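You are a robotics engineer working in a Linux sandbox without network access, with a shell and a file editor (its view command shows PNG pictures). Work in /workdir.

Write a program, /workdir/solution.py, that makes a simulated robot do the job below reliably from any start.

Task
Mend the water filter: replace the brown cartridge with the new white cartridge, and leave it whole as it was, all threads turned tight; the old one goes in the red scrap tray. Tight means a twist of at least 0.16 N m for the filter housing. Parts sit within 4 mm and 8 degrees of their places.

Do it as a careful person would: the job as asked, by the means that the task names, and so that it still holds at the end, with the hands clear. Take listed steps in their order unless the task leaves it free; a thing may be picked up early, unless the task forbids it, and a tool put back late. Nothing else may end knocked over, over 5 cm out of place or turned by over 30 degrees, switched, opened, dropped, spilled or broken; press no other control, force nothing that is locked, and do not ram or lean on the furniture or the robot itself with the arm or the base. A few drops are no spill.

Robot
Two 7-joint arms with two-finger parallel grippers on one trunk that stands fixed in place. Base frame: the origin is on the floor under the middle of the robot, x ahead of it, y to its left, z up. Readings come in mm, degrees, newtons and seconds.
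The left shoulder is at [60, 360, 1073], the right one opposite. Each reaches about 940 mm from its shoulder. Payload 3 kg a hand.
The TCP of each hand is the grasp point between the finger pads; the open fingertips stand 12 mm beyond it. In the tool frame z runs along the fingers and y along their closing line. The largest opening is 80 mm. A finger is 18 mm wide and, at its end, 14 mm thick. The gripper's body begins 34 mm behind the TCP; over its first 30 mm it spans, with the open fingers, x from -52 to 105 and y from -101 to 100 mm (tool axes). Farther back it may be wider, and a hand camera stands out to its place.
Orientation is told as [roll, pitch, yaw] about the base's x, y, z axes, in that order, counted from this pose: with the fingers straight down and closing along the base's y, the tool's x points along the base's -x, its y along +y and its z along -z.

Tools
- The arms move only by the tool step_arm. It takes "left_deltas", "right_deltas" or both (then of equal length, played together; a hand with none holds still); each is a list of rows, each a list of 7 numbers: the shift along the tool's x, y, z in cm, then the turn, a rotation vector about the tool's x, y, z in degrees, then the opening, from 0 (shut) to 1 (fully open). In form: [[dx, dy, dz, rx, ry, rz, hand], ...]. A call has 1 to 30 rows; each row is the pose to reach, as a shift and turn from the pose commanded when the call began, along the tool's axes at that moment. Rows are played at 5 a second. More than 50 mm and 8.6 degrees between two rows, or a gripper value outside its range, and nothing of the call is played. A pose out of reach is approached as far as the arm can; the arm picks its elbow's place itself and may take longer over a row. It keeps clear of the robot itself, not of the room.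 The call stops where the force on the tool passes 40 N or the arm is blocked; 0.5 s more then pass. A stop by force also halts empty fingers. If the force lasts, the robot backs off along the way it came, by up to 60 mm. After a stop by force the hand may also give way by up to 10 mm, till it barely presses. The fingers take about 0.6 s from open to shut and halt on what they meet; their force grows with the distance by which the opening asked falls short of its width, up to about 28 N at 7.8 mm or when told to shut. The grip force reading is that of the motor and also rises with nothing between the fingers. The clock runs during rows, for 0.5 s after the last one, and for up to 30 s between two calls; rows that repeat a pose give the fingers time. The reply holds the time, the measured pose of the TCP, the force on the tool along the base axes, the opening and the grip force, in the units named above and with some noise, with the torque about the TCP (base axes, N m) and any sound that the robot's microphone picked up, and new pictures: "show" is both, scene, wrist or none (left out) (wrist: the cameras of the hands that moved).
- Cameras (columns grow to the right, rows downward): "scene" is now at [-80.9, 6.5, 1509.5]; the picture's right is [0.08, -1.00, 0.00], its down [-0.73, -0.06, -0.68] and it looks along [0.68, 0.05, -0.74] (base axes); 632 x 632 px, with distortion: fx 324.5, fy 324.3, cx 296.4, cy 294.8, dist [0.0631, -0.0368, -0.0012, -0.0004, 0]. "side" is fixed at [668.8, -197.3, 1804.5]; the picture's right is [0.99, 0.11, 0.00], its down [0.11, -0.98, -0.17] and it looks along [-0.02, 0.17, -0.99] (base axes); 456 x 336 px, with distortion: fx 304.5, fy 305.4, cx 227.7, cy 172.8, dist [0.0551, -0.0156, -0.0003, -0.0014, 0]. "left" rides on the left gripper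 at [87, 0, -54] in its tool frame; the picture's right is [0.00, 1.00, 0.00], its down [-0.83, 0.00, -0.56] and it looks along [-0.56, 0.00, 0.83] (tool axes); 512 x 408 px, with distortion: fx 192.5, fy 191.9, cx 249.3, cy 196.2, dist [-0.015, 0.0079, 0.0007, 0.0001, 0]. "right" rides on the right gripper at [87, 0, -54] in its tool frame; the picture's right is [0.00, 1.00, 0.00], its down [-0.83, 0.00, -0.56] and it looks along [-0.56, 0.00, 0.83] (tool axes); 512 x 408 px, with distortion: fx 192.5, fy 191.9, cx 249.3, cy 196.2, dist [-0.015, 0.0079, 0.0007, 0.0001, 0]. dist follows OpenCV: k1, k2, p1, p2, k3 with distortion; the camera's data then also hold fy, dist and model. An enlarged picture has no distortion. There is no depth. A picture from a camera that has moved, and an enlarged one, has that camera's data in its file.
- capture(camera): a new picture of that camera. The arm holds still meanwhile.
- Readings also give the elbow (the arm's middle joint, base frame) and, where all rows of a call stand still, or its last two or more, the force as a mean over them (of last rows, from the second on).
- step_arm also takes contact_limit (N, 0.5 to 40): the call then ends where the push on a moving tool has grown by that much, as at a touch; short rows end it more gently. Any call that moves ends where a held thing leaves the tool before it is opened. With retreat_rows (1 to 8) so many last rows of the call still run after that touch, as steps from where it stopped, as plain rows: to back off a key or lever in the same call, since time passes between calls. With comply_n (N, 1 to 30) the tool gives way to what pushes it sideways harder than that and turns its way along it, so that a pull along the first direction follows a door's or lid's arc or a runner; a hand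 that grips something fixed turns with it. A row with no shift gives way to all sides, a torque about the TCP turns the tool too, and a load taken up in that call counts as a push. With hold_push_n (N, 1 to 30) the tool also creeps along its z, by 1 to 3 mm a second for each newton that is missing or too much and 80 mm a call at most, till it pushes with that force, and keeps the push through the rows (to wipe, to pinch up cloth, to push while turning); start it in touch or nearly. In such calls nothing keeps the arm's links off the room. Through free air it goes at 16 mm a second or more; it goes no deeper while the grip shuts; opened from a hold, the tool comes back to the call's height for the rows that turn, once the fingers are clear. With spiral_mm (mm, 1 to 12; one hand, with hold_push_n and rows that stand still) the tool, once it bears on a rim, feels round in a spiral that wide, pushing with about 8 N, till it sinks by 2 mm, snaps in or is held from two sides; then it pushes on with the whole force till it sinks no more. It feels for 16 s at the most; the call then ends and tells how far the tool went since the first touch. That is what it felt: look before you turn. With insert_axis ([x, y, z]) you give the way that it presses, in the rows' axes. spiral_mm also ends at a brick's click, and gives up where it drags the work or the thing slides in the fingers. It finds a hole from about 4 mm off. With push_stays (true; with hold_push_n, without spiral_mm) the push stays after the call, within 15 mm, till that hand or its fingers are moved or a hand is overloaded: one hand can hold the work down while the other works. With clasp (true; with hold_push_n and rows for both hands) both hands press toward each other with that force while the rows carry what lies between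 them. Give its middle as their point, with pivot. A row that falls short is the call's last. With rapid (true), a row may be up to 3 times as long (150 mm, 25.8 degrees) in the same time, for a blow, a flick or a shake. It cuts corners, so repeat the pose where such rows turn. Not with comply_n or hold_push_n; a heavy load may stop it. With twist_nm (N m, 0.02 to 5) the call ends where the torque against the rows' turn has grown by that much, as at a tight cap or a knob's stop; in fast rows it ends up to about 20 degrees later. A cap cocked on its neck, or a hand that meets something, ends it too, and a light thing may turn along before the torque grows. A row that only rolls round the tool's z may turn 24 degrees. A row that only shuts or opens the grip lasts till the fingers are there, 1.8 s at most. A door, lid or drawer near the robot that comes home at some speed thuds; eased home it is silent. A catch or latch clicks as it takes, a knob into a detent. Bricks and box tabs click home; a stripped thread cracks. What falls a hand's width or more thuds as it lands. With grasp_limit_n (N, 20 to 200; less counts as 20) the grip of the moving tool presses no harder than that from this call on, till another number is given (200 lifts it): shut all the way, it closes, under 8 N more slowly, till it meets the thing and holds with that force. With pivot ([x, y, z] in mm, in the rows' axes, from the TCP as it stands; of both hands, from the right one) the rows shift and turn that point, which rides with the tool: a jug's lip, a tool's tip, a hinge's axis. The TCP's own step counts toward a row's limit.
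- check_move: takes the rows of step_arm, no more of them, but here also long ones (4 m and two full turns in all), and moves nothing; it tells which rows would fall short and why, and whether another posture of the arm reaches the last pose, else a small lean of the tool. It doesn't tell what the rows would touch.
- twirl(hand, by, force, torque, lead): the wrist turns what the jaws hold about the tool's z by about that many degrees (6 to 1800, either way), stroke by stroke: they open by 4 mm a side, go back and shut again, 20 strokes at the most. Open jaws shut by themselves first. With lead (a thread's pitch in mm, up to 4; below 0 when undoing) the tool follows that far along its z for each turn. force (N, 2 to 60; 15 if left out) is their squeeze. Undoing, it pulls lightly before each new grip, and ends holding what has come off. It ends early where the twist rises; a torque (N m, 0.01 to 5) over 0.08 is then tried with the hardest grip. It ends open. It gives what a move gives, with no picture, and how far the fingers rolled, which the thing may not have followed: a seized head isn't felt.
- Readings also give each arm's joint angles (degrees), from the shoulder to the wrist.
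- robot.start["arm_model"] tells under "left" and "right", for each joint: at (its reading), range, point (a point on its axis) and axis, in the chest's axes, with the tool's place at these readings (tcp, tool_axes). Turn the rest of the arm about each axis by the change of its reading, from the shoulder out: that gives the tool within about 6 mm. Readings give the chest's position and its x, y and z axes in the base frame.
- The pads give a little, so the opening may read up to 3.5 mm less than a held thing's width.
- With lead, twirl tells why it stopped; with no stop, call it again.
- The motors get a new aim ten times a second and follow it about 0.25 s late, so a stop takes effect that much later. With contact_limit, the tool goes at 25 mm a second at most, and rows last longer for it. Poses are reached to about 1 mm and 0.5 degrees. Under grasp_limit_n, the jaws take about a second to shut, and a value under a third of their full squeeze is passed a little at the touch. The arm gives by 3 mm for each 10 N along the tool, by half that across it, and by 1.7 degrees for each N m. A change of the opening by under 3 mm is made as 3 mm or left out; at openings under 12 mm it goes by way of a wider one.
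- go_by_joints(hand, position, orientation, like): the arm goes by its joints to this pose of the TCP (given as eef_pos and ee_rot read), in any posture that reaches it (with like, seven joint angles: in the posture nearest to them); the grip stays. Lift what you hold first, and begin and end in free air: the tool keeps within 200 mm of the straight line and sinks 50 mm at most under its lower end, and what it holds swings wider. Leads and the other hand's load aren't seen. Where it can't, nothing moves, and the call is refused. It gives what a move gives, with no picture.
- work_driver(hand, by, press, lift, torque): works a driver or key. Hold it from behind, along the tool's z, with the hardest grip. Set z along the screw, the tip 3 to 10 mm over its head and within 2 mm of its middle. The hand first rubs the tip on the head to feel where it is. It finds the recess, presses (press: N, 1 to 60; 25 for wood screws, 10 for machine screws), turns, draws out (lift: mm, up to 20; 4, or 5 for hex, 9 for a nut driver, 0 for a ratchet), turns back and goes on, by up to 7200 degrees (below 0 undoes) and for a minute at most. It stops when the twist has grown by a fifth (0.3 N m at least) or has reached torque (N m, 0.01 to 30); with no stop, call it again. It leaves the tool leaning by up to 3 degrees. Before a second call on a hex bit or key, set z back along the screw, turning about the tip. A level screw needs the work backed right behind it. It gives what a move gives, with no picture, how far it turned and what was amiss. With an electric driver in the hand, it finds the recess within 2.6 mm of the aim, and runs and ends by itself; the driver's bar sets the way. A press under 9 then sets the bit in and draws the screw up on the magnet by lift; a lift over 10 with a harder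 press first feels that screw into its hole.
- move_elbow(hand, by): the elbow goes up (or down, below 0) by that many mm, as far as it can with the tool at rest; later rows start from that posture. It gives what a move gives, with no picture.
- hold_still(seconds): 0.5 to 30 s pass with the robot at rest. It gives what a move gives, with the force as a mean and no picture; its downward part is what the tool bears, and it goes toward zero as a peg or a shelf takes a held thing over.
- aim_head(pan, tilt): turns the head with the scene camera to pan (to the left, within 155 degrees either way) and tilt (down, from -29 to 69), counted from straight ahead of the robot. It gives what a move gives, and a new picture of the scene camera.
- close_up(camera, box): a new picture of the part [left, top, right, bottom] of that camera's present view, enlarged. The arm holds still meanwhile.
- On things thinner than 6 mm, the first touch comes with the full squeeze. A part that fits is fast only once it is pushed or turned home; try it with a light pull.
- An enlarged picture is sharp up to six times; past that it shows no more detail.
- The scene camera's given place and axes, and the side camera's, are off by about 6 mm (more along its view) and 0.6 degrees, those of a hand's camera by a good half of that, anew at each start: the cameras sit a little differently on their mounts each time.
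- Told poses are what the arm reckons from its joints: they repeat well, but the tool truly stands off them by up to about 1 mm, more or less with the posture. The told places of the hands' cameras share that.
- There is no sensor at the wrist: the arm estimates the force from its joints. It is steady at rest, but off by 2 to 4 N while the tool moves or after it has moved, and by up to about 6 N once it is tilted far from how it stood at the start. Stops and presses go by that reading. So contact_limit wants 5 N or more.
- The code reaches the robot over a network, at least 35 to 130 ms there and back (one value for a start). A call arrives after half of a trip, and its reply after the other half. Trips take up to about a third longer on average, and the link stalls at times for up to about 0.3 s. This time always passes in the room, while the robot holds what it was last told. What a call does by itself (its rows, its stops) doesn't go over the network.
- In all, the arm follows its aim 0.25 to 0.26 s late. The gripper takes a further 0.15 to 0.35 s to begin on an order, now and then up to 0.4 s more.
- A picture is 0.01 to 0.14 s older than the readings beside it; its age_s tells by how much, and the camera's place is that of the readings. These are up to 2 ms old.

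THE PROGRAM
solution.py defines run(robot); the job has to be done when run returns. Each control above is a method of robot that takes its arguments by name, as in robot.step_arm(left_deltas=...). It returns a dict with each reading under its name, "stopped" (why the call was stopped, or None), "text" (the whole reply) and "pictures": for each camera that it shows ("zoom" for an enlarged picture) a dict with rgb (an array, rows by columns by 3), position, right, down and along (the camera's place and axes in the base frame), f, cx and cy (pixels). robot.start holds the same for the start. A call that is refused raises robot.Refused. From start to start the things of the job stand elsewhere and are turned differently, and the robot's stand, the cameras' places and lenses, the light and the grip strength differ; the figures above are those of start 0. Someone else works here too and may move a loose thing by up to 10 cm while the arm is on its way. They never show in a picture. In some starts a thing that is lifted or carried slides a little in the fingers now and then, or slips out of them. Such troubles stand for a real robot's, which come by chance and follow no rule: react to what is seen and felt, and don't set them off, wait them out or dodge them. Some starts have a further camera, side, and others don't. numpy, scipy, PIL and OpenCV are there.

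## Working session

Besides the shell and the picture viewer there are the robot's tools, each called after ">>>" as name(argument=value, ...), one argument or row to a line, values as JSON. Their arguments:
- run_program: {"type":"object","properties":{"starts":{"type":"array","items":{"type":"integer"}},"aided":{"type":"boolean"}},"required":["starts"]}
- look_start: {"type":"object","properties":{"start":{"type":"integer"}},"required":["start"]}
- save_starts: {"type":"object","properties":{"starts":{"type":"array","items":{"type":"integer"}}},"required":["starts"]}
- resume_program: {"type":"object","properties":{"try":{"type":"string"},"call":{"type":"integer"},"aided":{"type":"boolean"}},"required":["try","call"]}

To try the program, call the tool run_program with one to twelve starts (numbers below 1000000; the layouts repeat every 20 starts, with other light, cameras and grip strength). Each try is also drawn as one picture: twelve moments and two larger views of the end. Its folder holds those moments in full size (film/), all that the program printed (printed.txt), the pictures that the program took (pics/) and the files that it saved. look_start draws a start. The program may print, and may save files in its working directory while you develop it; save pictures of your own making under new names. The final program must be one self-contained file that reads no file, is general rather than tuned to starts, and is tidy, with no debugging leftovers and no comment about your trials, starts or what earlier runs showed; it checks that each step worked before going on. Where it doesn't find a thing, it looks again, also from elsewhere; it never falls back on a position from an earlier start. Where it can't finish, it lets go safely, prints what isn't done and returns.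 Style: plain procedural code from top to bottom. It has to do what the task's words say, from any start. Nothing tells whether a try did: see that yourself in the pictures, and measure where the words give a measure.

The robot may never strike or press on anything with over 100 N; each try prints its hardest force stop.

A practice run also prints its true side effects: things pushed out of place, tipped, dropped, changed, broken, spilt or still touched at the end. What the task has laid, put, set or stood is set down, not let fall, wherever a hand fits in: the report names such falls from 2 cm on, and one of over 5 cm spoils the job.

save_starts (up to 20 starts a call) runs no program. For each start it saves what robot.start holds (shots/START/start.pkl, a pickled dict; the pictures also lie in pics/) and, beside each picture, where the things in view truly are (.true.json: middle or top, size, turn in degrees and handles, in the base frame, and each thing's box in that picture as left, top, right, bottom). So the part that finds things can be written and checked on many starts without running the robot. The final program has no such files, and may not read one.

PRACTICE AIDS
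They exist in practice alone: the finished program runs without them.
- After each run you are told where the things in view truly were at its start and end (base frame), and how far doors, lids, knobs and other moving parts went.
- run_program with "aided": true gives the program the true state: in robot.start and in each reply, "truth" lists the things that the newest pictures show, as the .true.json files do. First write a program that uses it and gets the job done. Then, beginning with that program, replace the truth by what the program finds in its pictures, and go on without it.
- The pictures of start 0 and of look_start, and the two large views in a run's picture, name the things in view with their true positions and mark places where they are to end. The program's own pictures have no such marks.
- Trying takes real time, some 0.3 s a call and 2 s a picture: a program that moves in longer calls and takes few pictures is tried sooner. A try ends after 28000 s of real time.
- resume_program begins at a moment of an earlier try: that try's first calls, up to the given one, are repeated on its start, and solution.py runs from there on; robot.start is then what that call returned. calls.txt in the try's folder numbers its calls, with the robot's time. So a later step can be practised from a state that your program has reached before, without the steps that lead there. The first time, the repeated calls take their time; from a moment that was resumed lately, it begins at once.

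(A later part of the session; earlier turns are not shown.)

>>> run_program(
  starts=[31404,52725,77146,90367,123448,250009,333330,404051,515172,626293,737314,848435],
  aided=false,
)

```text
start 31404: the program ran to its end; ended at 372 s after 266 calls; force stops 0; side effects: none; picture: runs/028_start31404/film.png
truly, at the start (base frame, mm): water filter base middle [545.0, -48.0, 815.0], turned -76.0 degrees; white cartridge middle [578.0, 259.0, 811.0], turned -63.0 degrees; cartridge stopper middle [526.0, -7.0, 899.0], turned -76.0 degrees; filter housing middle [526.0, -7.0, 852.0], turned -76.0 degrees; brown cartridge middle [526.0, -7.0, 838.0], turned -76.0 degrees; filter scrap top [561.0, -287.0, 754.0], turned -82.0 degrees; teal tray middle [578.0, 259.0, 756.0], turned -63.0 degrees; red scrap tray middle [561.0, -287.0, 767.0], turned -82.0 degrees; water filter leaflet middle [812.0, -187.0, 883.0], turned -86.0 degrees
truly, at the end (base frame, mm): water filter base middle [545.0, -49.0, 815.0], turned -78.0 degrees; white cartridge middle [527.0, -6.0, 838.0], turned -64.0 degrees; cartridge stopper middle [527.0, -7.0, 899.0], turned -62.0 degrees; filter housing middle [527.0, -7.0, 852.0], turned 20.0 degrees; brown cartridge middle [559.0, -288.0, 811.0], turned -46.0 degrees; filter scrap top [561.0, -287.0, 754.0], turned -82.0 degrees; teal tray middle [578.0, 259.0, 756.0], turned -63.0 degrees; red scrap tray middle [561.0, -287.0, 767.0], turned -82.0 degrees
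The housing is tight, at a twist of about 0.71 N m.
The filter is mended.

start 52725: the program ran to its end; ended at 374 s after 274 calls; force stops 0; side effects: none; picture: runs/028_start52725/film.png
truly, at the start (base frame, mm): water filter base middle [669.0, 41.0, 815.0], turned -107.0 degrees; white cartridge middle [683.0, 320.0, 811.0], turned -104.0 degrees; cartridge stopper middle [674.0, 86.0, 899.0], turned -107.0 degrees; filter housing middle [674.0, 86.0, 852.0], turned -107.0 degrees; brown cartridge middle [674.0, 86.0, 838.0], turned -107.0 degrees; filter scrap top [680.0, -213.0, 754.0], turned -99.0 degrees; red scrap tray middle [680.0, -213.0, 767.0], turned -99.0 degrees; water filter leaflet middle [903.0, -161.0, 883.0], turned -95.0 degrees; teal tray middle [683.0, 320.0, 756.0], turned -104.0 degrees
truly, at the end (base frame, mm): water filter base middle [669.0, 42.0, 815.0], turned -107.0 degrees; white cartridge middle [673.0, 86.0, 838.0], turned -74.0 degrees; cartridge stopper middle [673.0, 86.0, 899.0], turned -122.0 degrees; filter housing middle [673.0, 87.0, 852.0], turned -9.0 degrees; brown cartridge middle [676.0, -213.0, 811.0], turned -121.0 degrees; filter scrap top [681.0, -213.0, 754.0], turned -99.0 degrees
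The housing is tight, at a twist of about 0.39 N m.
The filter is mended.

start 77146: the program ran to its end; ended at 354 s after 262 calls; force stops 0; side effects: none; picture: runs/028_start77146/film.png
truly, at the start (base frame, mm): water filter base middle [578.0, 17.0, 815.0], turned -73.0 degrees; white cartridge middle [613.0, 339.0, 811.0], turned -105.0 degrees; cartridge stopper middle [557.0, 57.0, 899.0], turned -73.0 degrees; filter housing middle [557.0, 57.0, 852.0], turned -73.0 degrees; brown cartridge middle [557.0, 57.0, 838.0], turned -73.0 degrees; filter scrap top [607.0, -232.0, 754.0], turned -77.0 degrees; red scrap tray middle [607.0, -232.0, 767.0], turned -77.0 degrees; teal tray middle [613.0, 339.0, 756.0], turned -105.0 degrees; water filter leaflet middle [822.0, -159.0, 883.0], turned -87.0 degrees
truly, at the end (base frame, mm): water filter base middle [578.0, 17.0, 815.0], turned -74.0 degrees; white cartridge middle [557.0, 57.0, 838.0], turned -90.0 degrees; cartridge stopper middle [557.0, 57.0, 899.0], turned -56.0 degrees; filter housing middle [558.0, 57.0, 852.0], turned 22.0 degrees; brown cartridge middle [604.0, -232.0, 811.0], turned -59.0 degrees; filter scrap top [608.0, -232.0, 754.0], turned -77.0 degrees; teal tray middle [614.0, 339.0, 756.0], turned -105.0 degrees; red scrap tray middle [608.0, -232.0, 767.0], turned -77.0 degrees
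The housing is tight, at a twist of about 0.59 N m.
The filter is mended.

start 90367: the program ran to its end; ended at 362 s after 272 calls; force stops 0; side effects: none; picture: runs/028_start90367/film.png
truly, at the start (base frame, mm): water filter base middle [633.0, 104.0, 815.0], turned -74.0 degrees; white cartridge middle [635.0, 355.0, 811.0], turned -74.0 degrees; cartridge stopper middle [612.0, 144.0, 899.0], turned -74.0 degrees; filter housing middle [612.0, 144.0, 852.0], turned -74.0 degrees; brown cartridge middle [612.0, 144.0, 838.0], turned -74.0 degrees; filter scrap top [610.0, -193.0, 754.0], turned -76.0 degrees; red scrap tray middle [610.0, -193.0, 767.0], turned -76.0 degrees; water filter leaflet middle [897.0, -103.0, 883.0], turned -81.0 degrees; teal tray middle [635.0, 355.0, 756.0], turned -74.0 degrees
truly, at the end (base frame, mm): water filter base middle [633.0, 105.0, 815.0], turned -75.0 degrees; white cartridge middle [613.0, 146.0, 838.0], turned -91.0 degrees; cartridge stopper middle [613.0, 145.0, 899.0], turned -62.0 degrees; filter housing middle [613.0, 145.0, 852.0], turned 21.0 degrees; brown cartridge middle [610.0, -192.0, 811.0], turned -60.0 degrees; filter scrap top [610.0, -192.0, 754.0], turned -76.0 degrees; red scrap tray middle [610.0, -192.0, 767.0], turned -76.0 degrees
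The housing is tight, at a twist of about 0.75 N m.
The filter is mended.

start 123448: the program ran to its end; ended at 347 s after 274 calls; force stops 0; side effects: none; picture: runs/028_start123448/film.png
truly, at the start (base frame, mm): water filter base middle [609.0, 3.0, 815.0], turned -119.0 degrees; white cartridge middle [650.0, 301.0, 811.0], turned -104.0 degrees; cartridge stopper middle [623.0, 46.0, 899.0], turned -119.0 degrees; filter housing middle [623.0, 46.0, 852.0], turned -119.0 degrees; brown cartridge middle [623.0, 46.0, 838.0], turned -119.0 degrees; filter scrap top [591.0, -229.0, 754.0], turned -85.0 degrees; red scrap tray middle [591.0, -229.0, 767.0], turned -85.0 degrees; teal tray middle [650.0, 301.0, 756.0], turned -104.0 degrees; water filter leaflet middle [904.0, -143.0, 883.0], turned -85.0 degrees
truly, at the end (base frame, mm): water filter base middle [608.0, 3.0, 815.0], turned -122.0 degrees; white cartridge middle [625.0, 45.0, 838.0], turned -94.0 degrees; cartridge stopper middle [625.0, 45.0, 899.0], turned -123.0 degrees; filter housing middle [625.0, 45.0, 852.0], turned -27.0 degrees; brown cartridge middle [586.0, -230.0, 811.0], turned -120.0 degrees; filter scrap top [591.0, -229.0, 754.0], turned -85.0 degrees; red scrap tray middle [591.0, -229.0, 767.0], turned -85.0 degrees
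The housing is tight, at a twist of about 0.82 N m.
The filter is mended.

start 250009: the program ran to its end; ended at 342 s after 259 calls; force stops 0; side effects: none; picture: runs/028_start250009/film.png
truly, at the start (base frame, mm): water filter base middle [669.0, 36.0, 815.0], turned -50.0 degrees; white cartridge middle [655.0, 330.0, 811.0], turned -102.0 degrees; cartridge stopper middle [633.0, 65.0, 899.0], turned -50.0 degrees; filter housing middle [633.0, 65.0, 852.0], turned -50.0 degrees; brown cartridge middle [633.0, 65.0, 838.0], turned -50.0 degrees; filter scrap top [667.0, -205.0, 754.0], turned -92.0 degrees; red scrap tray middle [667.0, -205.0, 767.0], turned -92.0 degrees; teal tray middle [655.0, 330.0, 756.0], turned -102.0 degrees; water filter leaflet middle [954.0, -177.0, 883.0], turned -84.0 degrees
truly, at the end (base frame, mm): water filter base middle [669.0, 37.0, 815.0], turned -51.0 degrees; white cartridge middle [634.0, 67.0, 838.0], turned -104.0 degrees; cartridge stopper middle [634.0, 66.0, 899.0], turned -51.0 degrees; filter housing middle [634.0, 66.0, 852.0], turned 42.0 degrees; brown cartridge middle [665.0, -204.0, 811.0], turned -50.0 degrees; filter scrap top [668.0, -205.0, 754.0], turned -92.0 degrees
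The housing is tight, at a twist of about 0.66 N m.
The filter is mended.

start 333330: the program ran to its end; ended at 340 s after 259 calls; force stops 0; side effects: none; picture: runs/028_start333330/film.png
truly, at the start (base frame, mm): water filter base middle [450.0, -56.0, 815.0], turned -73.0 degrees; white cartridge middle [506.0, 263.0, 811.0], turned -98.0 degrees; cartridge stopper middle [428.0, -16.0, 899.0], turned -73.0 degrees; filter housing middle [428.0, -16.0, 852.0], turned -73.0 degrees; brown cartridge middle [428.0, -16.0, 838.0], turned -73.0 degrees; filter scrap top [463.0, -303.0, 754.0], turned -90.0 degrees; teal tray middle [506.0, 263.0, 756.0], turned -98.0 degrees; red scrap tray middle [463.0, -303.0, 767.0], turned -90.0 degrees; water filter leaflet middle [701.0, -231.0, 883.0], turned -88.0 degrees
truly, at the end (base frame, mm): water filter base middle [451.0, -55.0, 815.0], turned -73.0 degrees; white cartridge middle [429.0, -14.0, 838.0], turned -98.0 degrees; cartridge stopper middle [429.0, -14.0, 899.0], turned -58.0 degrees; filter housing middle [429.0, -15.0, 852.0], turned 23.0 degrees; brown cartridge middle [462.0, -303.0, 811.0], turned -42.0 degrees; filter scrap top [463.0, -303.0, 754.0], turned -90.0 degrees; teal tray middle [506.0, 263.0, 756.0], turned -98.0 degrees; red scrap tray middle [463.0, -303.0, 767.0], turned -90.0 degrees; water filter leaflet middle [701.0, -231.0, 883.0], turned -88.0 degrees
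The housing is tight, at a twist of about 0.46 N m.
The filter is mended.

start 404051: the program ran to its end; ended at 371 s after 281 calls; force stops 0; side effects: none; picture: runs/028_start404051/film.png
truly, at the start (base frame, mm): water filter base middle [704.0, -34.0, 815.0], turned -113.0 degrees; white cartridge middle [713.0, 206.0, 811.0], turned -90.0 degrees; cartridge stopper middle [714.0, 10.0, 899.0], turned -113.0 degrees; filter housing middle [714.0, 10.0, 852.0], turned -113.0 degrees; brown cartridge middle [714.0, 10.0, 838.0], turned -113.0 degrees; filter scrap top [702.0, -302.0, 754.0], turned -79.0 degrees; teal tray middle [713.0, 206.0, 756.0], turned -90.0 degrees; red scrap tray middle [702.0, -302.0, 767.0], turned -79.0 degrees
truly, at the end (base frame, mm): water filter base middle [704.0, -33.0, 815.0], turned -114.0 degrees; white cartridge middle [714.0, 10.0, 838.0], turned -91.0 degrees; cartridge stopper middle [714.0, 11.0, 899.0], turned -127.0 degrees; filter housing middle [714.0, 11.0, 852.0], turned 28.0 degrees; brown cartridge middle [700.0, -303.0, 811.0], turned -116.0 degrees; filter scrap top [702.0, -302.0, 754.0], turned -79.0 degrees
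Could not take the housing off: the housing slipped out.
The housing is tight, at a twist of about 0.55 N m.
The filter is mended.

start 515172: the program ran to its end; ended at 353 s after 267 calls; force stops 0; side effects: none; picture: runs/028_start515172/film.png
truly, at the start (base frame, mm): water filter base middle [564.0, 12.0, 815.0], turned -100.0 degrees; white cartridge middle [618.0, 296.0, 811.0], turned -122.0 degrees; cartridge stopper middle [563.0, 57.0, 899.0], turned -100.0 degrees; filter housing middle [563.0, 57.0, 852.0], turned -100.0 degrees; brown cartridge middle [563.0, 57.0, 838.0], turned -100.0 degrees; filter scrap top [563.0, -234.0, 754.0], turned -74.0 degrees; water filter leaflet middle [788.0, -171.0, 883.0], turned -86.0 degrees; red scrap tray middle [563.0, -234.0, 767.0], turned -74.0 degrees; teal tray middle [618.0, 296.0, 756.0], turned -122.0 degrees
truly, at the end (base frame, mm): water filter base middle [564.0, 12.0, 815.0], turned -101.0 degrees; white cartridge middle [563.0, 58.0, 838.0], turned -138.0 degrees; cartridge stopper middle [563.0, 58.0, 899.0], turned -130.0 degrees; filter housing middle [564.0, 57.0, 852.0], turned -3.0 degrees; brown cartridge middle [562.0, -235.0, 811.0], turned -129.0 degrees; filter scrap top [563.0, -234.0, 754.0], turned -74.0 degrees; red scrap tray middle [563.0, -234.0, 767.0], turned -74.0 degrees; teal tray middle [618.0, 296.0, 756.0], turned -122.0 degrees
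The housing is tight, at a twist of about 0.67 N m.
The filter is mended.

start 626293: the program ran to its end; ended at 381 s after 273 calls; force stops 0; side effects: none; picture: runs/028_start626293/film.png
truly, at the start (base frame, mm): water filter base middle [641.0, 48.0, 815.0], turned -90.0 degrees; white cartridge middle [722.0, 331.0, 811.0], turned -69.0 degrees; cartridge stopper middle [632.0, 93.0, 899.0], turned -90.0 degrees; filter housing middle [632.0, 93.0, 852.0], turned -90.0 degrees; brown cartridge middle [632.0, 93.0, 838.0], turned -90.0 degrees; filter scrap top [652.0, -182.0, 754.0], turned -91.0 degrees; red scrap tray middle [652.0, -182.0, 767.0], turned -91.0 degrees; teal tray middle [722.0, 331.0, 756.0], turned -69.0 degrees; water filter leaflet middle [914.0, -146.0, 883.0], turned -109.0 degrees
truly, at the end (base frame, mm): water filter base middle [641.0, 49.0, 815.0], turned -90.0 degrees; white cartridge middle [632.0, 93.0, 838.0], turned -55.0 degrees; cartridge stopper middle [633.0, 93.0, 899.0], turned -58.0 degrees; filter housing middle [632.0, 93.0, 852.0], turned 7.0 degrees; brown cartridge middle [648.0, -183.0, 811.0], turned -60.0 degrees; filter scrap top [653.0, -182.0, 754.0], turned -91.0 degrees
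The housing is tight, at a twist of about 0.32 N m.
The filter is mended.

start 737314: the program ran to its end; ended at 357 s after 269 calls; force stops 0; side effects: none; picture: runs/028_start737314/film.png
truly, at the start (base frame, mm): water filter base middle [731.0, 11.0, 815.0], turned -78.0 degrees; white cartridge middle [757.0, 329.0, 811.0], turned -87.0 degrees; cartridge stopper middle [714.0, 53.0, 899.0], turned -78.0 degrees; filter housing middle [714.0, 53.0, 852.0], turned -78.0 degrees; brown cartridge middle [714.0, 53.0, 838.0], turned -78.0 degrees; filter scrap top [705.0, -242.0, 754.0], turned -69.0 degrees; red scrap tray middle [705.0, -242.0, 767.0], turned -69.0 degrees; teal tray middle [757.0, 329.0, 756.0], turned -87.0 degrees
truly, at the end (base frame, mm): water filter base middle [732.0, 12.0, 815.0], turned -80.0 degrees; white cartridge middle [715.0, 54.0, 838.0], turned -88.0 degrees; cartridge stopper middle [715.0, 54.0, 899.0], turned -65.0 degrees; filter housing middle [716.0, 55.0, 852.0], turned 20.0 degrees; brown cartridge middle [702.0, -243.0, 811.0], turned -49.0 degrees; filter scrap top [705.0, -242.0, 754.0], turned -69.0 degrees
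The housing is tight, at a twist of about 0.51 N m.
The filter is mended.

start 848435: the program ran to its end; ended at 348 s after 263 calls; force stops 0; side effects: none; picture: runs/028_start848435/film.png
truly, at the start (base frame, mm): water filter base middle [568.0, 51.0, 815.0], turned -58.0 degrees; white cartridge middle [615.0, 300.0, 811.0], turned -108.0 degrees; cartridge stopper middle [537.0, 85.0, 899.0], turned -58.0 degrees; filter housing middle [537.0, 85.0, 852.0], turned -58.0 degrees; brown cartridge middle [537.0, 85.0, 838.0], turned -58.0 degrees; filter scrap top [617.0, -221.0, 754.0], turned -70.0 degrees; red scrap tray middle [617.0, -221.0, 767.0], turned -70.0 degrees; teal tray middle [615.0, 300.0, 756.0], turned -108.0 degrees; water filter leaflet middle [821.0, -179.0, 883.0], turned -88.0 degrees
truly, at the end (base frame, mm): water filter base middle [568.0, 53.0, 815.0], turned -58.0 degrees; white cartridge middle [537.0, 86.0, 838.0], turned -108.0 degrees; cartridge stopper middle [537.0, 86.0, 899.0], turned -58.0 degrees; filter housing middle [537.0, 86.0, 852.0], turned 38.0 degrees; brown cartridge middle [615.0, -221.0, 811.0], turned -59.0 degrees; filter scrap top [617.0, -221.0, 754.0], turned -70.0 degrees; red scrap tray middle [617.0, -221.0, 767.0], turned -70.0 degrees; teal tray middle [615.0, 300.0, 756.0], turned -108.0 degrees
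The housing is tight, at a twist of about 0.74 N m.
The filter is mended.
```

```bash
cd /workdir
for r in 027_start119 027_start118 028_start626293 027_start113; do echo $r; awk '{c=substr($4,1,1); if($4=="close_up")c="Z"; if($4=="capture")c="C"; if($4=="step_arm")c="."; printf "%s",c} END{print ""}' runs/$r/calls.txt; done; ls runs/027_start119/ runs/027_start119/pics | head -70 | tr '\n' ' '
```

```text
027_start119
aZ..Z.Z.Z.Z.Z.Z.....Z.Z.............................................ZZZ..Z........Z..Z........Z..Z.ZZ......Z..Z.Z.Z.Z.Z.........ZC.Z.CZ........Z..Z......Z.Z.ZZ......Z..Z.........Z..ZZ.........Z...............................................................................Z..
027_start118
aZ..Z.Z.Z.Z.Z.Z......Z.Z..........................................ZZZ..Z........Z.Z.....Z..ZZ........Z..Z.Z.Z.Z.Z.....ZC.Z.CZ........Z..Z.....Z.Z.ZZ........Z.Z......Z..ZZ.........Z............................................................................Z..
028_start626293
aZ..Z.Z.Z.Z.Z.Z.......Z.Z............................................ZZZ..Z........Z..Z.........Z..ZZ........Z..Z.Z.Z.Z.Z.......ZC..CZ........Z..Z.....Z.Z.ZZ........Z.Z.........Z..ZZ.........Z..............................................................................Z..
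027_start113
aZ..Z.Z.Z.Z.Z.Z....Z.Z...............................................ZZZ..Z........Z.Z.....Z..ZZ.......Z..Z.Z.Z.Z.Z.Z.......ZC.Z.CZ......Z..Z.....Z.Z.ZZ........Z..Z.......Z..ZZ.......Z.................................................................................Z..
runs/027_start119/: calls.txt film film.png pics printed.txt solution.py  runs/027_start119/pics: 000_left.json 000_left.png 000_right.json 000_right.png 000_scene.json 000_scene.png 000_side.json 000_side.png 001_scene.json 001_scene.png 002_zoom.json 002_zoom.png 006_zoom.json 006_zoom.png 008_zoom.json 008_zoom.png 010_zoom.json 010_zoom.png 013_zoom.json 013_zoom.png 015_zoom.json 015_zoom.png 018_zoom.json 018_zoom.png 025_zoom.json 025_zoom.png 028_zoom.json 028_zoom.png 086_zoom.json 086_zoom.png 087_zoom.json 087_zoom.png 089_zoom.json 089_zoom.png 092_zoom.json 092_zoom.png 103_zoom.json 103_zoom.png 106_zoom.json 106_zoom.png 117_zoom.json 117_zoom.png 120_zoom.json 120_zoom.png 123_zoom.json 123_zoom.png 124_zoom.json 124_zoom.png 132_zoom.json 132_zoom.png 136_zoom.json 136_zoom.png 138_zoom.json 138_zoom.png 140_zoom.json 140_zoom.png 142_zoom.json 142_zoom.png 145_zoom.json 145_zoom.png 156_zoom.json 
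```

>>> run_program(
  starts=[9156,18277,27398,36419,45520,54641,63762,72883,81904,91025,100146,109267],
  aided=false,
)

```text
start 9156: the program ran to its end; ended at 381 s after 276 calls; force stops 0; side effects: none; picture: runs/029_start9156/film.png
truly, at the start (base frame, mm): water filter base middle [605.0, 17.0, 815.0], turned -127.0 degrees; white cartridge middle [637.0, 328.0, 811.0], turned -78.0 degrees; cartridge stopper middle [625.0, 57.0, 899.0], turned -127.0 degrees; filter housing middle [625.0, 57.0, 852.0], turned -127.0 degrees; brown cartridge middle [625.0, 57.0, 838.0], turned -127.0 degrees; filter scrap top [626.0, -230.0, 754.0], turned -73.0 degrees; red scrap tray middle [626.0, -230.0, 767.0], turned -73.0 degrees; teal tray middle [637.0, 328.0, 756.0], turned -78.0 degrees
truly, at the end (base frame, mm): water filter base middle [604.0, 18.0, 815.0], turned -128.0 degrees; white cartridge middle [624.0, 58.0, 838.0], turned -79.0 degrees; cartridge stopper middle [624.0, 58.0, 899.0], turned -128.0 degrees; filter housing middle [624.0, 58.0, 852.0], turned -35.0 degrees; brown cartridge middle [623.0, -229.0, 811.0], turned -126.0 degrees; filter scrap top [626.0, -230.0, 754.0], turned -73.0 degrees; red scrap tray middle [626.0, -230.0, 767.0], turned -73.0 degrees; teal tray middle [637.0, 328.0, 756.0], turned -78.0 degrees
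The housing is tight, at a twist of about 0.64 N m.
The filter is mended.

start 18277: the program ran to its end; ended at 364 s after 261 calls; force stops 0; side effects: none; picture: runs/029_start18277/film.png
truly, at the start (base frame, mm): water filter base middle [724.0, 2.0, 815.0], turned -107.0 degrees; white cartridge middle [720.0, 287.0, 811.0], turned -127.0 degrees; cartridge stopper middle [729.0, 47.0, 899.0], turned -107.0 degrees; filter housing middle [729.0, 47.0, 852.0], turned -107.0 degrees; brown cartridge middle [729.0, 47.0, 838.0], turned -107.0 degrees; filter scrap top [690.0, -279.0, 754.0], turned -107.0 degrees; teal tray middle [720.0, 287.0, 756.0], turned -127.0 degrees; red scrap tray middle [690.0, -279.0, 767.0], turned -107.0 degrees
truly, at the end (base frame, mm): water filter base middle [723.0, 3.0, 815.0], turned -107.0 degrees; white cartridge middle [728.0, 48.0, 838.0], turned -97.0 degrees; cartridge stopper middle [729.0, 48.0, 899.0], turned -122.0 degrees; filter housing middle [728.0, 48.0, 852.0], turned -11.0 degrees; brown cartridge middle [690.0, -279.0, 811.0], turned -122.0 degrees; filter scrap top [691.0, -279.0, 754.0], turned -107.0 degrees
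The housing is tight, at a twist of about 0.63 N m.
The filter is mended.

start 27398: the program ran to its end; ended at 359 s after 270 calls; force stops 0; side effects: none; picture: runs/029_start27398/film.png
truly, at the start (base frame, mm): water filter base middle [545.0, 36.0, 815.0], turned -96.0 degrees; white cartridge middle [600.0, 259.0, 811.0], turned -87.0 degrees; cartridge stopper middle [541.0, 81.0, 899.0], turned -96.0 degrees; filter housing middle [541.0, 81.0, 852.0], turned -96.0 degrees; brown cartridge middle [541.0, 81.0, 838.0], turned -96.0 degrees; filter scrap top [568.0, -236.0, 754.0], turned -73.0 degrees; teal tray middle [600.0, 259.0, 756.0], turned -87.0 degrees; red scrap tray middle [568.0, -236.0, 767.0], turned -73.0 degrees; water filter leaflet middle [799.0, -211.0, 883.0], turned -86.0 degrees
truly, at the end (base frame, mm): water filter base middle [546.0, 36.0, 815.0], turned -95.0 degrees; white cartridge middle [542.0, 82.0, 838.0], turned -87.0 degrees; cartridge stopper middle [542.0, 81.0, 899.0], turned -126.0 degrees; filter housing middle [542.0, 81.0, 852.0], turned 5.0 degrees; brown cartridge middle [566.0, -234.0, 811.0], turned -125.0 degrees; filter scrap top [569.0, -235.0, 754.0], turned -73.0 degrees; red scrap tray middle [569.0, -235.0, 767.0], turned -73.0 degrees; teal tray middle [600.0, 259.0, 756.0], turned -87.0 degrees
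The housing is tight, at a twist of about 0.38 N m.
The filter is mended.

start 36419: the program ran to its end; ended at 374 s after 260 calls; force stops 0; side effects: none; picture: runs/029_start36419/film.png
truly, at the start (base frame, mm): water filter base middle [673.0, 75.0, 815.0], turned -106.0 degrees; white cartridge middle [676.0, 326.0, 811.0], turned -108.0 degrees; cartridge stopper middle [677.0, 120.0, 899.0], turned -106.0 degrees; filter housing middle [677.0, 120.0, 852.0], turned -106.0 degrees; brown cartridge middle [677.0, 120.0, 838.0], turned -106.0 degrees; filter scrap top [657.0, -218.0, 754.0], turned -90.0 degrees; red scrap tray middle [657.0, -218.0, 767.0], turned -90.0 degrees; teal tray middle [676.0, 326.0, 756.0], turned -108.0 degrees
truly, at the end (base frame, mm): water filter base middle [673.0, 75.0, 815.0], turned -107.0 degrees; white cartridge middle [678.0, 120.0, 838.0], turned -124.0 degrees; cartridge stopper middle [678.0, 120.0, 899.0], turned -136.0 degrees; filter housing middle [678.0, 120.0, 852.0], turned -10.0 degrees; brown cartridge middle [655.0, -217.0, 811.0], turned -120.0 degrees; filter scrap top [657.0, -218.0, 754.0], turned -90.0 degrees
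The housing is tight, at a twist of about 0.57 N m.
The filter is mended.

start 45520: the program ran to its end; ended at 380 s after 272 calls; force stops 0; side effects: none; picture: runs/029_start45520/film.png
truly, at the start (base frame, mm): water filter base middle [635.0, -18.0, 815.0], turned -76.0 degrees; white cartridge middle [686.0, 276.0, 811.0], turned -65.0 degrees; cartridge stopper middle [616.0, 23.0, 899.0], turned -76.0 degrees; filter housing middle [616.0, 23.0, 852.0], turned -76.0 degrees; brown cartridge middle [616.0, 23.0, 838.0], turned -76.0 degrees; filter scrap top [674.0, -308.0, 754.0], turned -71.0 degrees; red scrap tray middle [674.0, -308.0, 767.0], turned -71.0 degrees; teal tray middle [686.0, 276.0, 756.0], turned -65.0 degrees
truly, at the end (base frame, mm): water filter base middle [632.0, -20.0, 815.0], turned -80.0 degrees; white cartridge middle [616.0, 22.0, 838.0], turned -84.0 degrees; cartridge stopper middle [616.0, 22.0, 899.0], turned -64.0 degrees; filter housing middle [616.0, 23.0, 852.0], turned 17.0 degrees; brown cartridge middle [675.0, -308.0, 811.0], turned -61.0 degrees; filter scrap top [674.0, -308.0, 754.0], turned -71.0 degrees
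The housing is tight, at a twist of about 0.77 N m.
The filter is mended.

start 54641: the program ran to its end; ended at 382 s after 268 calls; force stops 0; side effects: none; picture: runs/029_start54641/film.png
truly, at the start (base frame, mm): water filter base middle [734.0, -31.0, 815.0], turned -98.0 degrees; white cartridge middle [754.0, 229.0, 811.0], turned -80.0 degrees; cartridge stopper middle [732.0, 14.0, 899.0], turned -98.0 degrees; filter housing middle [732.0, 14.0, 852.0], turned -98.0 degrees; brown cartridge middle [732.0, 14.0, 838.0], turned -98.0 degrees; filter scrap top [724.0, -345.0, 754.0], turned -106.0 degrees; red scrap tray middle [724.0, -345.0, 767.0], turned -106.0 degrees
truly, at the end (base frame, mm): water filter base middle [733.0, -30.0, 815.0], turned -100.0 degrees; white cartridge middle [733.0, 14.0, 838.0], turned -65.0 degrees; cartridge stopper middle [734.0, 14.0, 899.0], turned -127.0 degrees; filter housing middle [733.0, 15.0, 852.0], turned -2.0 degrees; brown cartridge middle [721.0, -345.0, 811.0], turned -127.0 degrees; filter scrap top [724.0, -345.0, 754.0], turned -106.0 degrees
Could not take the housing off: the left hand met something.
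Could not take the housing off: the left hand met something.
Could not take the housing off: the left hand met something.
The housing is tight, at a twist of about 0.63 N m.
The filter is mended.

start 63762: the program ran to its end; ended at 349 s after 264 calls; force stops 0; side effects: none; picture: runs/029_start63762/film.png
truly, at the start (base frame, mm): water filter base middle [676.0, -76.0, 815.0], turned -156.0 degrees; white cartridge middle [696.0, 169.0, 811.0], turned -78.0 degrees; cartridge stopper middle [713.0, -50.0, 899.0], turned -156.0 degrees; filter housing middle [713.0, -50.0, 852.0], turned -156.0 degrees; brown cartridge middle [713.0, -50.0, 838.0], turned -156.0 degrees; filter scrap top [671.0, -323.0, 754.0], turned -66.0 degrees; red scrap tray middle [671.0, -323.0, 767.0], turned -66.0 degrees; teal tray middle [696.0, 169.0, 756.0], turned -78.0 degrees
truly, at the end (base frame, mm): water filter base middle [675.0, -74.0, 815.0], turned -158.0 degrees; white cartridge middle [713.0, -50.0, 838.0], turned -63.0 degrees; cartridge stopper middle [713.0, -49.0, 899.0], turned -158.0 degrees; filter housing middle [713.0, -50.0, 852.0], turned -63.0 degrees; brown cartridge middle [669.0, -323.0, 811.0], turned -156.0 degrees; filter scrap top [671.0, -323.0, 754.0], turned -66.0 degrees
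The housing is tight, at a twist of about 0.52 N m.
The filter is mended.

start 72883: the program ran to its end; ended at 330 s after 279 calls; force stops 0; side effects: filter spent is still touched; picture: runs/029_start72883/film.png
truly, at the start (base frame, mm): water filter base middle [735.0, 7.0, 815.0], turned -93.0 degrees; white cartridge middle [714.0, 277.0, 811.0], turned -103.0 degrees; cartridge stopper middle [729.0, 52.0, 899.0], turned -93.0 degrees; filter housing middle [729.0, 52.0, 852.0], turned -93.0 degrees; brown cartridge middle [729.0, 52.0, 838.0], turned -93.0 degrees; filter scrap top [707.0, -237.0, 754.0], turned -71.0 degrees; teal tray middle [714.0, 277.0, 756.0], turned -103.0 degrees; red scrap tray middle [707.0, -237.0, 767.0], turned -71.0 degrees; water filter leaflet middle [959.0, -188.0, 883.0], turned -83.0 degrees
truly, at the end (base frame, mm): water filter base middle [735.0, 7.0, 815.0], turned -93.0 degrees; white cartridge middle [714.0, 277.0, 811.0], turned -103.0 degrees; cartridge stopper middle [715.0, 277.0, 872.0], turned -89.0 degrees; filter housing middle [621.0, 153.0, 820.0], turned 6.0 degrees; brown cartridge middle [432.0, -337.0, 1121.0], turned -60.0 degrees; filter scrap top [715.0, -235.0, 754.0], turned -72.0 degrees
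Could not put the old cartridge in the red tray: the old cartridge slipped out.
Could not put the old cartridge in the red tray: the old cartridge does not go down into its place.
Could not put the old cartridge in the red tray: the old cartridge does not go down into its place.
Could not put the old cartridge in the red tray: the old cartridge does not go down into its place.
Could not put the old cartridge in the red tray: the old cartridge does not go down into its place.
Could not take the hands clear: there is no free room on the table.
Not done: put the old cartridge in the red tray; set the new cartridge on the filter; put the housing back; screw the housing tight; take the hands clear.

start 81904: the program ran to its end; ended at 349 s after 258 calls; force stops 0; side effects: none; picture: runs/029_start81904/film.png
truly, at the start (base frame, mm): water filter base middle [545.0, -48.0, 815.0], turned -76.0 degrees; white cartridge middle [578.0, 260.0, 811.0], turned -63.0 degrees; cartridge stopper middle [526.0, -7.0, 899.0], turned -76.0 degrees; filter housing middle [526.0, -7.0, 852.0], turned -76.0 degrees; brown cartridge middle [526.0, -7.0, 838.0], turned -76.0 degrees; filter scrap top [561.0, -287.0, 754.0], turned -82.0 degrees; red scrap tray middle [561.0, -287.0, 767.0], turned -82.0 degrees; water filter leaflet middle [812.0, -187.0, 883.0], turned -86.0 degrees; teal tray middle [578.0, 260.0, 756.0], turned -63.0 degrees
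truly, at the end (base frame, mm): water filter base middle [545.0, -48.0, 815.0], turned -77.0 degrees; white cartridge middle [527.0, -7.0, 838.0], turned -63.0 degrees; cartridge stopper middle [528.0, -7.0, 899.0], turned -61.0 degrees; filter housing middle [527.0, -6.0, 852.0], turned 21.0 degrees; brown cartridge middle [559.0, -288.0, 811.0], turned -60.0 degrees; filter scrap top [561.0, -287.0, 754.0], turned -82.0 degrees; teal tray middle [578.0, 260.0, 756.0], turned -63.0 degrees; red scrap tray middle [561.0, -287.0, 767.0], turned -82.0 degrees
The housing is tight, at a twist of about 0.66 N m.
The filter is mended.

start 91025: the program ran to its end; ended at 358 s after 268 calls; force stops 0; side effects: none; picture: runs/029_start91025/film.png
truly, at the start (base frame, mm): water filter base middle [669.0, 41.0, 815.0], turned -107.0 degrees; white cartridge middle [683.0, 320.0, 811.0], turned -104.0 degrees; cartridge stopper middle [674.0, 86.0, 899.0], turned -107.0 degrees; filter housing middle [674.0, 86.0, 852.0], turned -107.0 degrees; brown cartridge middle [674.0, 86.0, 838.0], turned -107.0 degrees; filter scrap top [680.0, -213.0, 754.0], turned -99.0 degrees; red scrap tray middle [680.0, -213.0, 767.0], turned -99.0 degrees; teal tray middle [683.0, 320.0, 756.0], turned -104.0 degrees; water filter leaflet middle [903.0, -161.0, 883.0], turned -95.0 degrees
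truly, at the end (base frame, mm): water filter base middle [666.0, 41.0, 815.0], turned -110.0 degrees; white cartridge middle [673.0, 86.0, 838.0], turned -77.0 degrees; cartridge stopper middle [674.0, 86.0, 899.0], turned -125.0 degrees; filter housing middle [673.0, 86.0, 852.0], turned -16.0 degrees; brown cartridge middle [679.0, -214.0, 811.0], turned -121.0 degrees; filter scrap top [680.0, -213.0, 754.0], turned -99.0 degrees
The housing is tight, at a twist of about 0.85 N m.
The filter is mended.

start 100146: the program ran to its end; ended at 359 s after 275 calls; force stops 0; side effects: none; picture: runs/029_start100146/film.png
truly, at the start (base frame, mm): water filter base middle [578.0, 17.0, 815.0], turned -73.0 degrees; white cartridge middle [614.0, 339.0, 811.0], turned -105.0 degrees; cartridge stopper middle [557.0, 57.0, 899.0], turned -73.0 degrees; filter housing middle [557.0, 57.0, 852.0], turned -73.0 degrees; brown cartridge middle [557.0, 57.0, 838.0], turned -73.0 degrees; filter scrap top [607.0, -233.0, 754.0], turned -77.0 degrees; teal tray middle [614.0, 339.0, 756.0], turned -105.0 degrees; red scrap tray middle [607.0, -233.0, 767.0], turned -77.0 degrees; water filter leaflet middle [822.0, -160.0, 883.0], turned -87.0 degrees
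truly, at the end (base frame, mm): water filter base middle [578.0, 16.0, 815.0], turned -75.0 degrees; white cartridge middle [558.0, 58.0, 838.0], turned -91.0 degrees; cartridge stopper middle [558.0, 57.0, 899.0], turned -60.0 degrees; filter housing middle [558.0, 57.0, 852.0], turned 23.0 degrees; brown cartridge middle [606.0, -233.0, 811.0], turned -60.0 degrees; filter scrap top [608.0, -233.0, 754.0], turned -77.0 degrees; teal tray middle [614.0, 339.0, 756.0], turned -105.0 degrees; red scrap tray middle [608.0, -233.0, 767.0], turned -77.0 degrees
The housing is tight, at a twist of about 0.68 N m.
The filter is mended.

start 109267: the program ran to its end; ended at 359 s after 274 calls; force stops 0; side effects: none; picture: runs/029_start109267/film.png
truly, at the start (base frame, mm): water filter base middle [633.0, 104.0, 815.0], turned -74.0 degrees; white cartridge middle [635.0, 355.0, 811.0], turned -74.0 degrees; cartridge stopper middle [612.0, 144.0, 899.0], turned -74.0 degrees; filter housing middle [612.0, 144.0, 852.0], turned -74.0 degrees; brown cartridge middle [612.0, 144.0, 838.0], turned -74.0 degrees; filter scrap top [610.0, -193.0, 754.0], turned -76.0 degrees; red scrap tray middle [610.0, -193.0, 767.0], turned -76.0 degrees
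truly, at the end (base frame, mm): water filter base middle [633.0, 105.0, 815.0], turned -74.0 degrees; white cartridge middle [613.0, 145.0, 838.0], turned -74.0 degrees; cartridge stopper middle [612.0, 146.0, 899.0], turned -59.0 degrees; filter housing middle [612.0, 145.0, 852.0], turned 21.0 degrees; brown cartridge middle [607.0, -191.0, 811.0], turned -60.0 degrees; filter scrap top [611.0, -192.0, 754.0], turned -76.0 degrees; red scrap tray middle [611.0, -192.0, 767.0], turned -76.0 degrees
The housing is tight, at a twist of about 0.40 N m.
The filter is mended.
```

```bash
cd /workdir
cat devwrap.py; cat lg.sh; cat mont.py; ls runs/029_start72883/pics | grep png | tr '\n' ' '; sed -n '110,200p' runs/029_start72883/calls.txt | awk '{printf "%s:%s:%s ", $1,$2,substr($4,1,4)}'
```

```text
# ---------------------------------------------------------------- dev only
import time as _time, pickle as _pickle
np.set_printoptions(suppress=True, linewidth=200, precision=1)
_T, _LAST, _N, _EL = {}, {}, [0], {}
_NAMES = {'housing': 'filter housing', 'stopper': 'cartridge stopper', 'old cartridge': 'brown cartridge', 'new cartridge': 'white cartridge'}
_LOG = open('log.txt', 'w')
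_print = print
def print(*a):
    _print(*a); _log('>>', *a)
def _log(*a):
    _print('[%d]' % _N[0], *a, file=_LOG, flush=True)
_ask = ask
def ask(rig, control, **kw):
    _N[0] += 1
    if _N[0] > 1100: raise RuntimeError('watchdog')
    r = _ask(rig, control, **kw)
    for h, sg in SIDES.items():
        if h + '_elbow' in r: _EL[h] = max(_EL.get(h, 0), sg * r[h + '_elbow'][1])
    if r.get('stopped'): _log('  stop', r['time'], r['stopped'][:80])
    snd = [l for l in r['text'].split('\n') if 'sound' in l]
    if snd: _log('  sound', r['time'], snd)
    if r.get('pictures') and r.get('truth'):
        held = [_NAMES[h['name']] for h in rig['held'].values() if h]
        for t in r['truth']:
            if 'centre' not in t: continue
            n, c = t['name'], np.array(t['centre']); _T[n] = t
            if n in held or n == 'cartridge stopper' and 'white cartridge' in held: _LAST.pop(n, None); continue
            if n in _LAST and np.linalg.norm(c - _LAST[n]) > (10 if n == 'filter housing' else 3): _log('  MOVED', rig['now']['time'], n, _LAST[n], c, 'tilt', t['tilt'], 'yaw', t['yaw'])
            _LAST[n] = c
    return r
def _wrap(name, after):
    f = globals()[name]
    def g(*a, **k):
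        r = f(*a, **k); after(r, *a, **k); return r
    globals()[name] = g
def _pname(p): return [k for k in ('HOUSING', 'CARTRIDGE', 'PLUGGED', 'STOPPER', 'COLLAR') if globals()[k] is p][0]
def _near(top):
    c = [np.array(t['centre']) for n, t in _T.items() if n in _NAMES.values()]
    return (top - min(c, key=lambda q: apart(q, top)))[:2] if c else ''
_quiet = [0]
def _a(r, view, part, guess, reach, rise=0):
    if not _quiet[0]: _log('  stand', _pname(part), r[0], 'd', r[0] - guess, 'share %.2f score %.2f' % (r[2], pose_scores(view, part, r[0][None], UP[None], 1)[0]), 'err', _near(r[0]))
_wrap('fit_standing', _a)
_fm = fit_mount
def fit_mount(*a):
    _quiet[0] = 1; r = _fm(*a); _quiet[0] = 0; _log('  mount', r[0], r[1], '%.2f' % r[2], 'err', _near(r[1])); return r
_wrap('search_standing', lambda r, view, part, *a: _log('  search', _pname(part), r[0], '%.2f' % r[1]))
def _a(r, view, part, top, up, place, y):
    z = -UP; axes = np.column_stack([np.cross(y, z), y, z])
    _log('  hold', _pname(part), 'top', (r[0] - place) @ axes, 'tilt', np.degrees((r[1] @ axes)[:2]), 'share %.2f' % r[2], 'midz %.1f' % (r[0] - r[1] * part['length'] / 2)[2], 'true', [(t['centre'], t['tilt']) for n, t in _T.items() if n in _NAMES.values() and apart(np.array(t['centre']), place) < 20 and abs(t['centre'][2] - (r[0] - r[1] * part['length'] / 2)[2]) < 20][:1])
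_wrap('fit_held', _a)
_wrap('find_base', lambda r, *a: _log('  base', r[0], '%.0f' % heading(r[1]), _T.get('water filter base', {}).get('yaw')))
_wrap('search_anyhow', lambda r, view, part, *a: _log('  anyhow', _pname(part), r[0], r[1], '%.2f' % r[2]))
_wrap('measure', lambda r, rig, hand, t: _log('  measure', r, _pname(t['part']), t['top'], 'lean %.0f' % lean(t['up']), 'err', _near((t['top'] + foot_of(t)) / 2)))
_wrap('fit_free', lambda r, view, part, *a: _log('    free', _pname(part), r[0], 'lean %.0f share %.2f' % (lean(r[1]), r[2])))
_wrap('free_spot', lambda r, *a: _log('  spot', r))
_wrap('over_red_tray', lambda r, *a: _log('  red', r, _T.get('red scrap tray', {}).get('centre')))
_wrap('grip', lambda r, rig, hand, name, *a: _log('  grip', name, rig['now']['time'], rig['now'][hand + '_finger_gap'], rig['now'][hand + '_eef_pos'], rig['now'][hand + '_contact_force']))
_lg = let_go
def let_go(rig, hand, lost=False):
    n = rig['now']; h = rig['held'][hand]; p, a = tool_pose(rig, hand)
    if 'stroke' not in _state: _log('  let go', h['name'], n['time'], 'foot', p + a @ (h['top'] - h['part']['length'] * h['up']), n[hand + '_contact_force'], 'LOST' if lost else '')
    _state.discard('stroke')
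    r = _lg(rig, hand, lost)
    if lost:
        ask(rig, 'hold_still', seconds=1.5); q = ask(rig, 'capture', camera=hand); q2 = ask(rig, 'capture', camera='scene')
        _log('  LOST state', [(t['name'][:9], t['centre'], t['tilt']) for n, t in _T.items() if n in _NAMES.values()])
    return r
_state = set()
def _a(r, rig, by, step, **k):
    _state.add('stroke'); _log('  turn %.0f went %.1f Tz %.2f' % (by, r, rig['now']['left_torque'][2]), rig['now']['left_contact_force'])
_wrap('turn_housing', _a)
_attempt = attempt
def attempt(rig, step):
    _log('==', STEPS[step], rig['now']['time'], 'wall %.0f' % (_time.time() - _t0))
    _pickle.dump(({k: v for k, v in rig.items() if k not in ('robot', 'now', 'done', 'tries')}, STEPS[step]), open('rig_%03d.pkl' % _N[0], 'wb'))
    _EL.clear(); _attempt(rig, step); _log('  elbow', _EL.get('left'), _EL.get('right'), np.round(rig['now']['left_joint angles']))
_t0 = _time.time()
def _resume(robot, path):
    rig, what = _pickle.load(open('/workdir/runs/' + path, 'rb'))
    for t in [*rig['things'].values(), *[h for h in rig['held'].values() if h]]:
        t['part'] = [p for p in (HOUSING, CARTRIDGE, PLUGGED, STOPPER, COLLAR) if all(p.get(k) == t['part'].get(k) for k in ('length', 'depth'))][0]
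    rig.update(robot=robot, tries=dict.fromkeys(STEPS, 0), now=dict(robot.start), done=set(list(STEPS)[:list(STEPS.values()).index(what)]))
    ask(rig, 'hold_still', seconds=0.5)
    return rig
#!/bin/bash
# short digest of a run's log
for d in "$@"; do echo "#### $d"; grep -E ">>|MOVED|LOST|sound|left the tool|mount" $d/log.txt | cut -c1-170
echo -n "  min shares: "; for p in HOUSING CARTRIDGE PLUGGED COLLAR; do echo -n "$p $(grep "stand $p" $d/log.txt | grep -o 'share [0-9.]*' | cut -d' ' -f2 | sort | head -1) "; done; echo
echo -n "  holds: "; grep " hold " $d/log.txt | sed -E 's/.*hold (...).* top \[ *[-0-9.]+ +([-0-9.]+) +([-0-9.]+) *\] tilt \[ *([-0-9.]+).*share ([0-9.]+).*/\1 \3 t\4 s\5;/' | tr '\n' ' '; echo
echo -n "  lag/Tz: "; grep "turn 3 went" $d/log.txt | awk '{l+=3-$5; printf "%.1f/%s ",l,$7}' | tr ' ' '\n' | tail -14 | tr '\n' ' '; echo " n=$(grep -c 'turn 3 went' $d/log.txt)"; done
import sys
from PIL import Image, ImageDraw
fs=sys.argv[2:]; n=int(sys.argv[1])
ims=[Image.open(f).convert('RGB') for f in fs]
w=max(i.width for i in ims); h=max(i.height for i in ims)
W=Image.new('RGB',(w*min(n,len(ims)),h*((len(ims)+n-1)//n)))
for k,i in enumerate(ims):
    ImageDraw.Draw(i).text((3,3),fs[k].split('/')[-1],fill=(255,255,0))
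    W.paste(i,((k%n)*w,(k//n)*h))
W.save('/tmp/m.png')
000_left.png 000_right.png 000_scene.png 000_side.png 001_scene.png 002_zoom.png 006_zoom.png 008_zoom.png 010_zoom.png 013_zoom.png 015_zoom.png 022_zoom.png 025_zoom.png 080_zoom.png 081_zoom.png 082_zoom.png 085_zoom.png 096_zoom.png 099_zoom.png 106_zoom.png 110_zoom.png 111_zoom.png 121_zoom.png 125_zoom.png 127_zoom.png 130_zoom.png 132_zoom.png 134_zoom.png 147_zoom.png 149_zoom.png 157_zoom.png 158_right.png 162_right.png 163_zoom.png 170_zoom.png 175_zoom.png 180_zoom.png 186_zoom.png 191_zoom.png 195_zoom.png 200_zoom.png 201_right.png 203_right.png 204_zoom.png 211_zoom.png 216_zoom.png 221_zoom.png 227_zoom.png 232_zoom.png 236_zoom.png 240_zoom.png 241_right.png 244_right.png 245_zoom.png 249_zoom.png 254_zoom.png 260_zoom.png 265_zoom.png 270_zoom.png 273_zoom.png 278_zoom.png 279_right.png 281_right.png 282_zoom.png 288_zoom.png 294_zoom.png 297_zoom.png 300_zoom.png 305_zoom.png 310_zoom.png 315_zoom.png 110:153.6:clos 111:156.3:step 112:156.3:clos 113:159.3:step 114:160.2:step 115:162.8:step 116:163.5:step 117:165.6:step 118:167.4:step 119:169.0:step 120:169.8:step 121:170.9:step 122:172.4:step 123:172.4:clos 124:175.5:step 125:175.6:clos 126:178.2:step 127:179.1:step 128:181.6:step 129:182.4:step 130:184.4:step 131:187.0:step 132:187.0:clos 133:188.6:capt 134:191.3:step 135:192.7:step 136:192.7:capt 137:192.9:clos 138:194.2:step 139:195.0:step 140:195.8:step 141:198.1:step 142:199.9:step 143:200.0:clos 144:201.2:step 145:201.9:step 146:202.7:step 147:204.3:step 148:204.3:clos 149:205.6:step 150:206.3:step 151:207.1:step 152:208.8:step 153:208.8:clos 154:209.9:step 155:210.7:step 156:211.4:step 157:213.1:step 158:213.1:clos 159:214.3:step 160:215.0:step 161:215.8:step 162:217.5:step 163:217.5:clos 164:218.6:step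 165:219.3:step 166:220.9:step 167:221.0:clos 168:223.3:step 169:224.1:step 170:226.0:step 171:226.1:clos 172:226.5:capt 173:227.8:step 174:227.8:capt 175:228.0:clos 176:229.3:step 177:230.1:step 178:230.9:step 179:233.2:step 180:235.1:step 181:235.2:clos 182:236.2:step 183:237.0:step 184:237.8:step 185:239.3:step 186:239.4:clos 187:240.6:step 188:241.3:step 189:242.1:step 190:243.8:step 191:243.8:clos 192:245.0:step 193:245.7:step 194:246.5:step 195:248.1:step 196:248.2:clos 197:249.3:step 198:250.1:step 199:250.8:step 200:252.5:step 
```

View /workdir/runs/029_start72883/film.png

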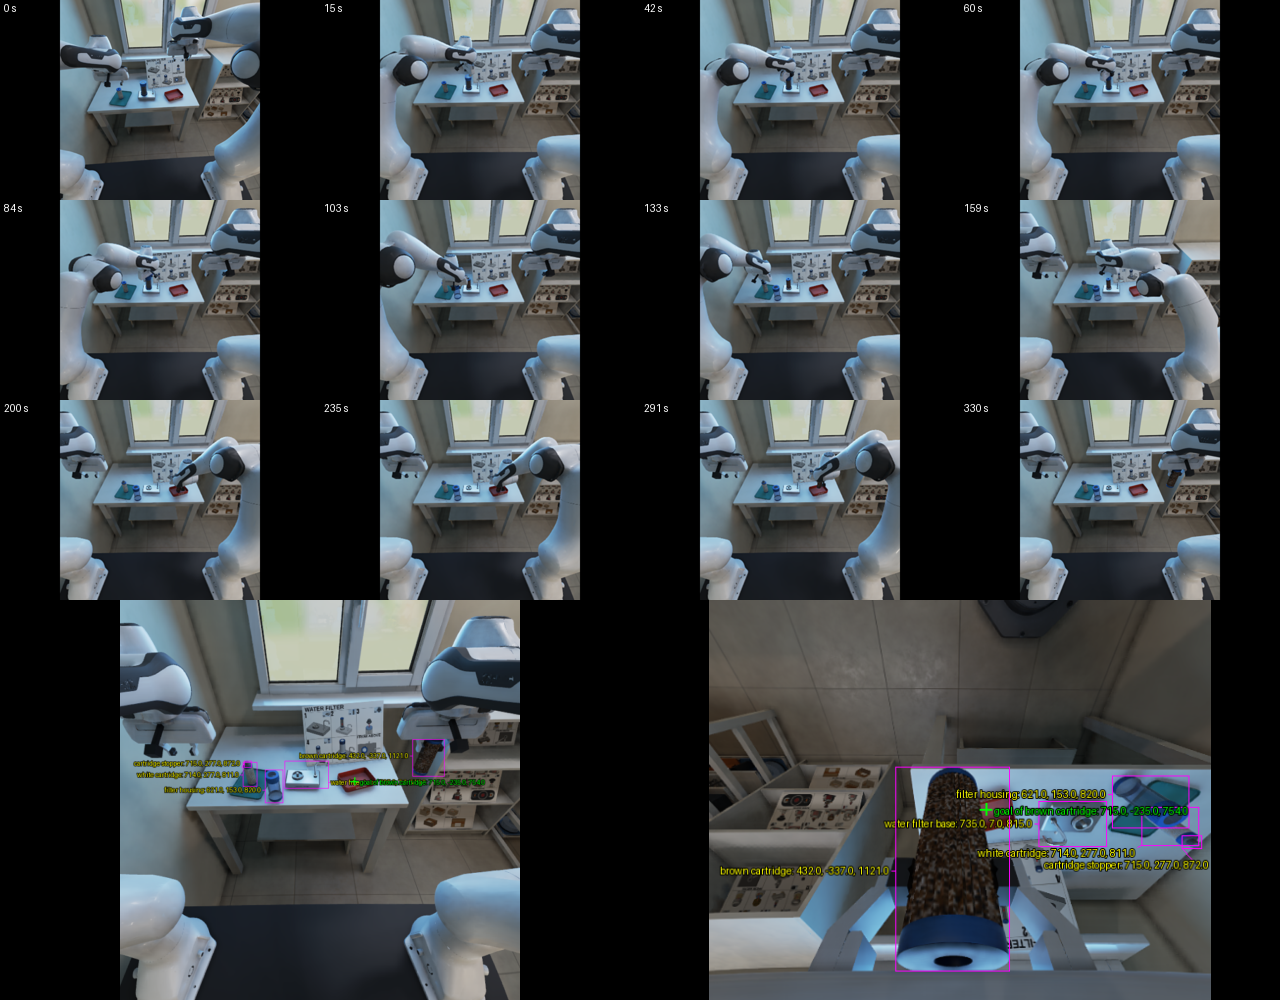

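```bash
cd /workdir && P=runs/029_start72883/pics; python - <<'E'
from PIL import Image, ImageDraw
P='/workdir/runs/029_start72883/pics/'
fs=['134_zoom','147_zoom','149_zoom','157_zoom','163_zoom','170_zoom','175_zoom','180_zoom','186_zoom','204_zoom','211_zoom','216_zoom']
W=Image.new('RGB',(1600,900))
for k,f in enumerate(fs):
    i=Image.open(P+f+'.png').convert('RGB'); i.thumbnail((400,300)); ImageDraw.Draw(i).text((3,3),f,fill=(255,255,0)); W.paste(i,((k%4)*400,(k//4)*300))
W.save('/tmp/m.png')
E
cat $P/157_zoom.json | head -c 800
```

```text
{"position": [652.0, 97.0, 1041.7], "right": [0.4973, 0.8675, 0.0034], "down": [0.7165, -0.413, 0.5622], "along": [0.4891, -0.2772, -0.8271], "f": 309.4, "cx": 237.1, "cy": 66.6, "age_s": 0.027}
```

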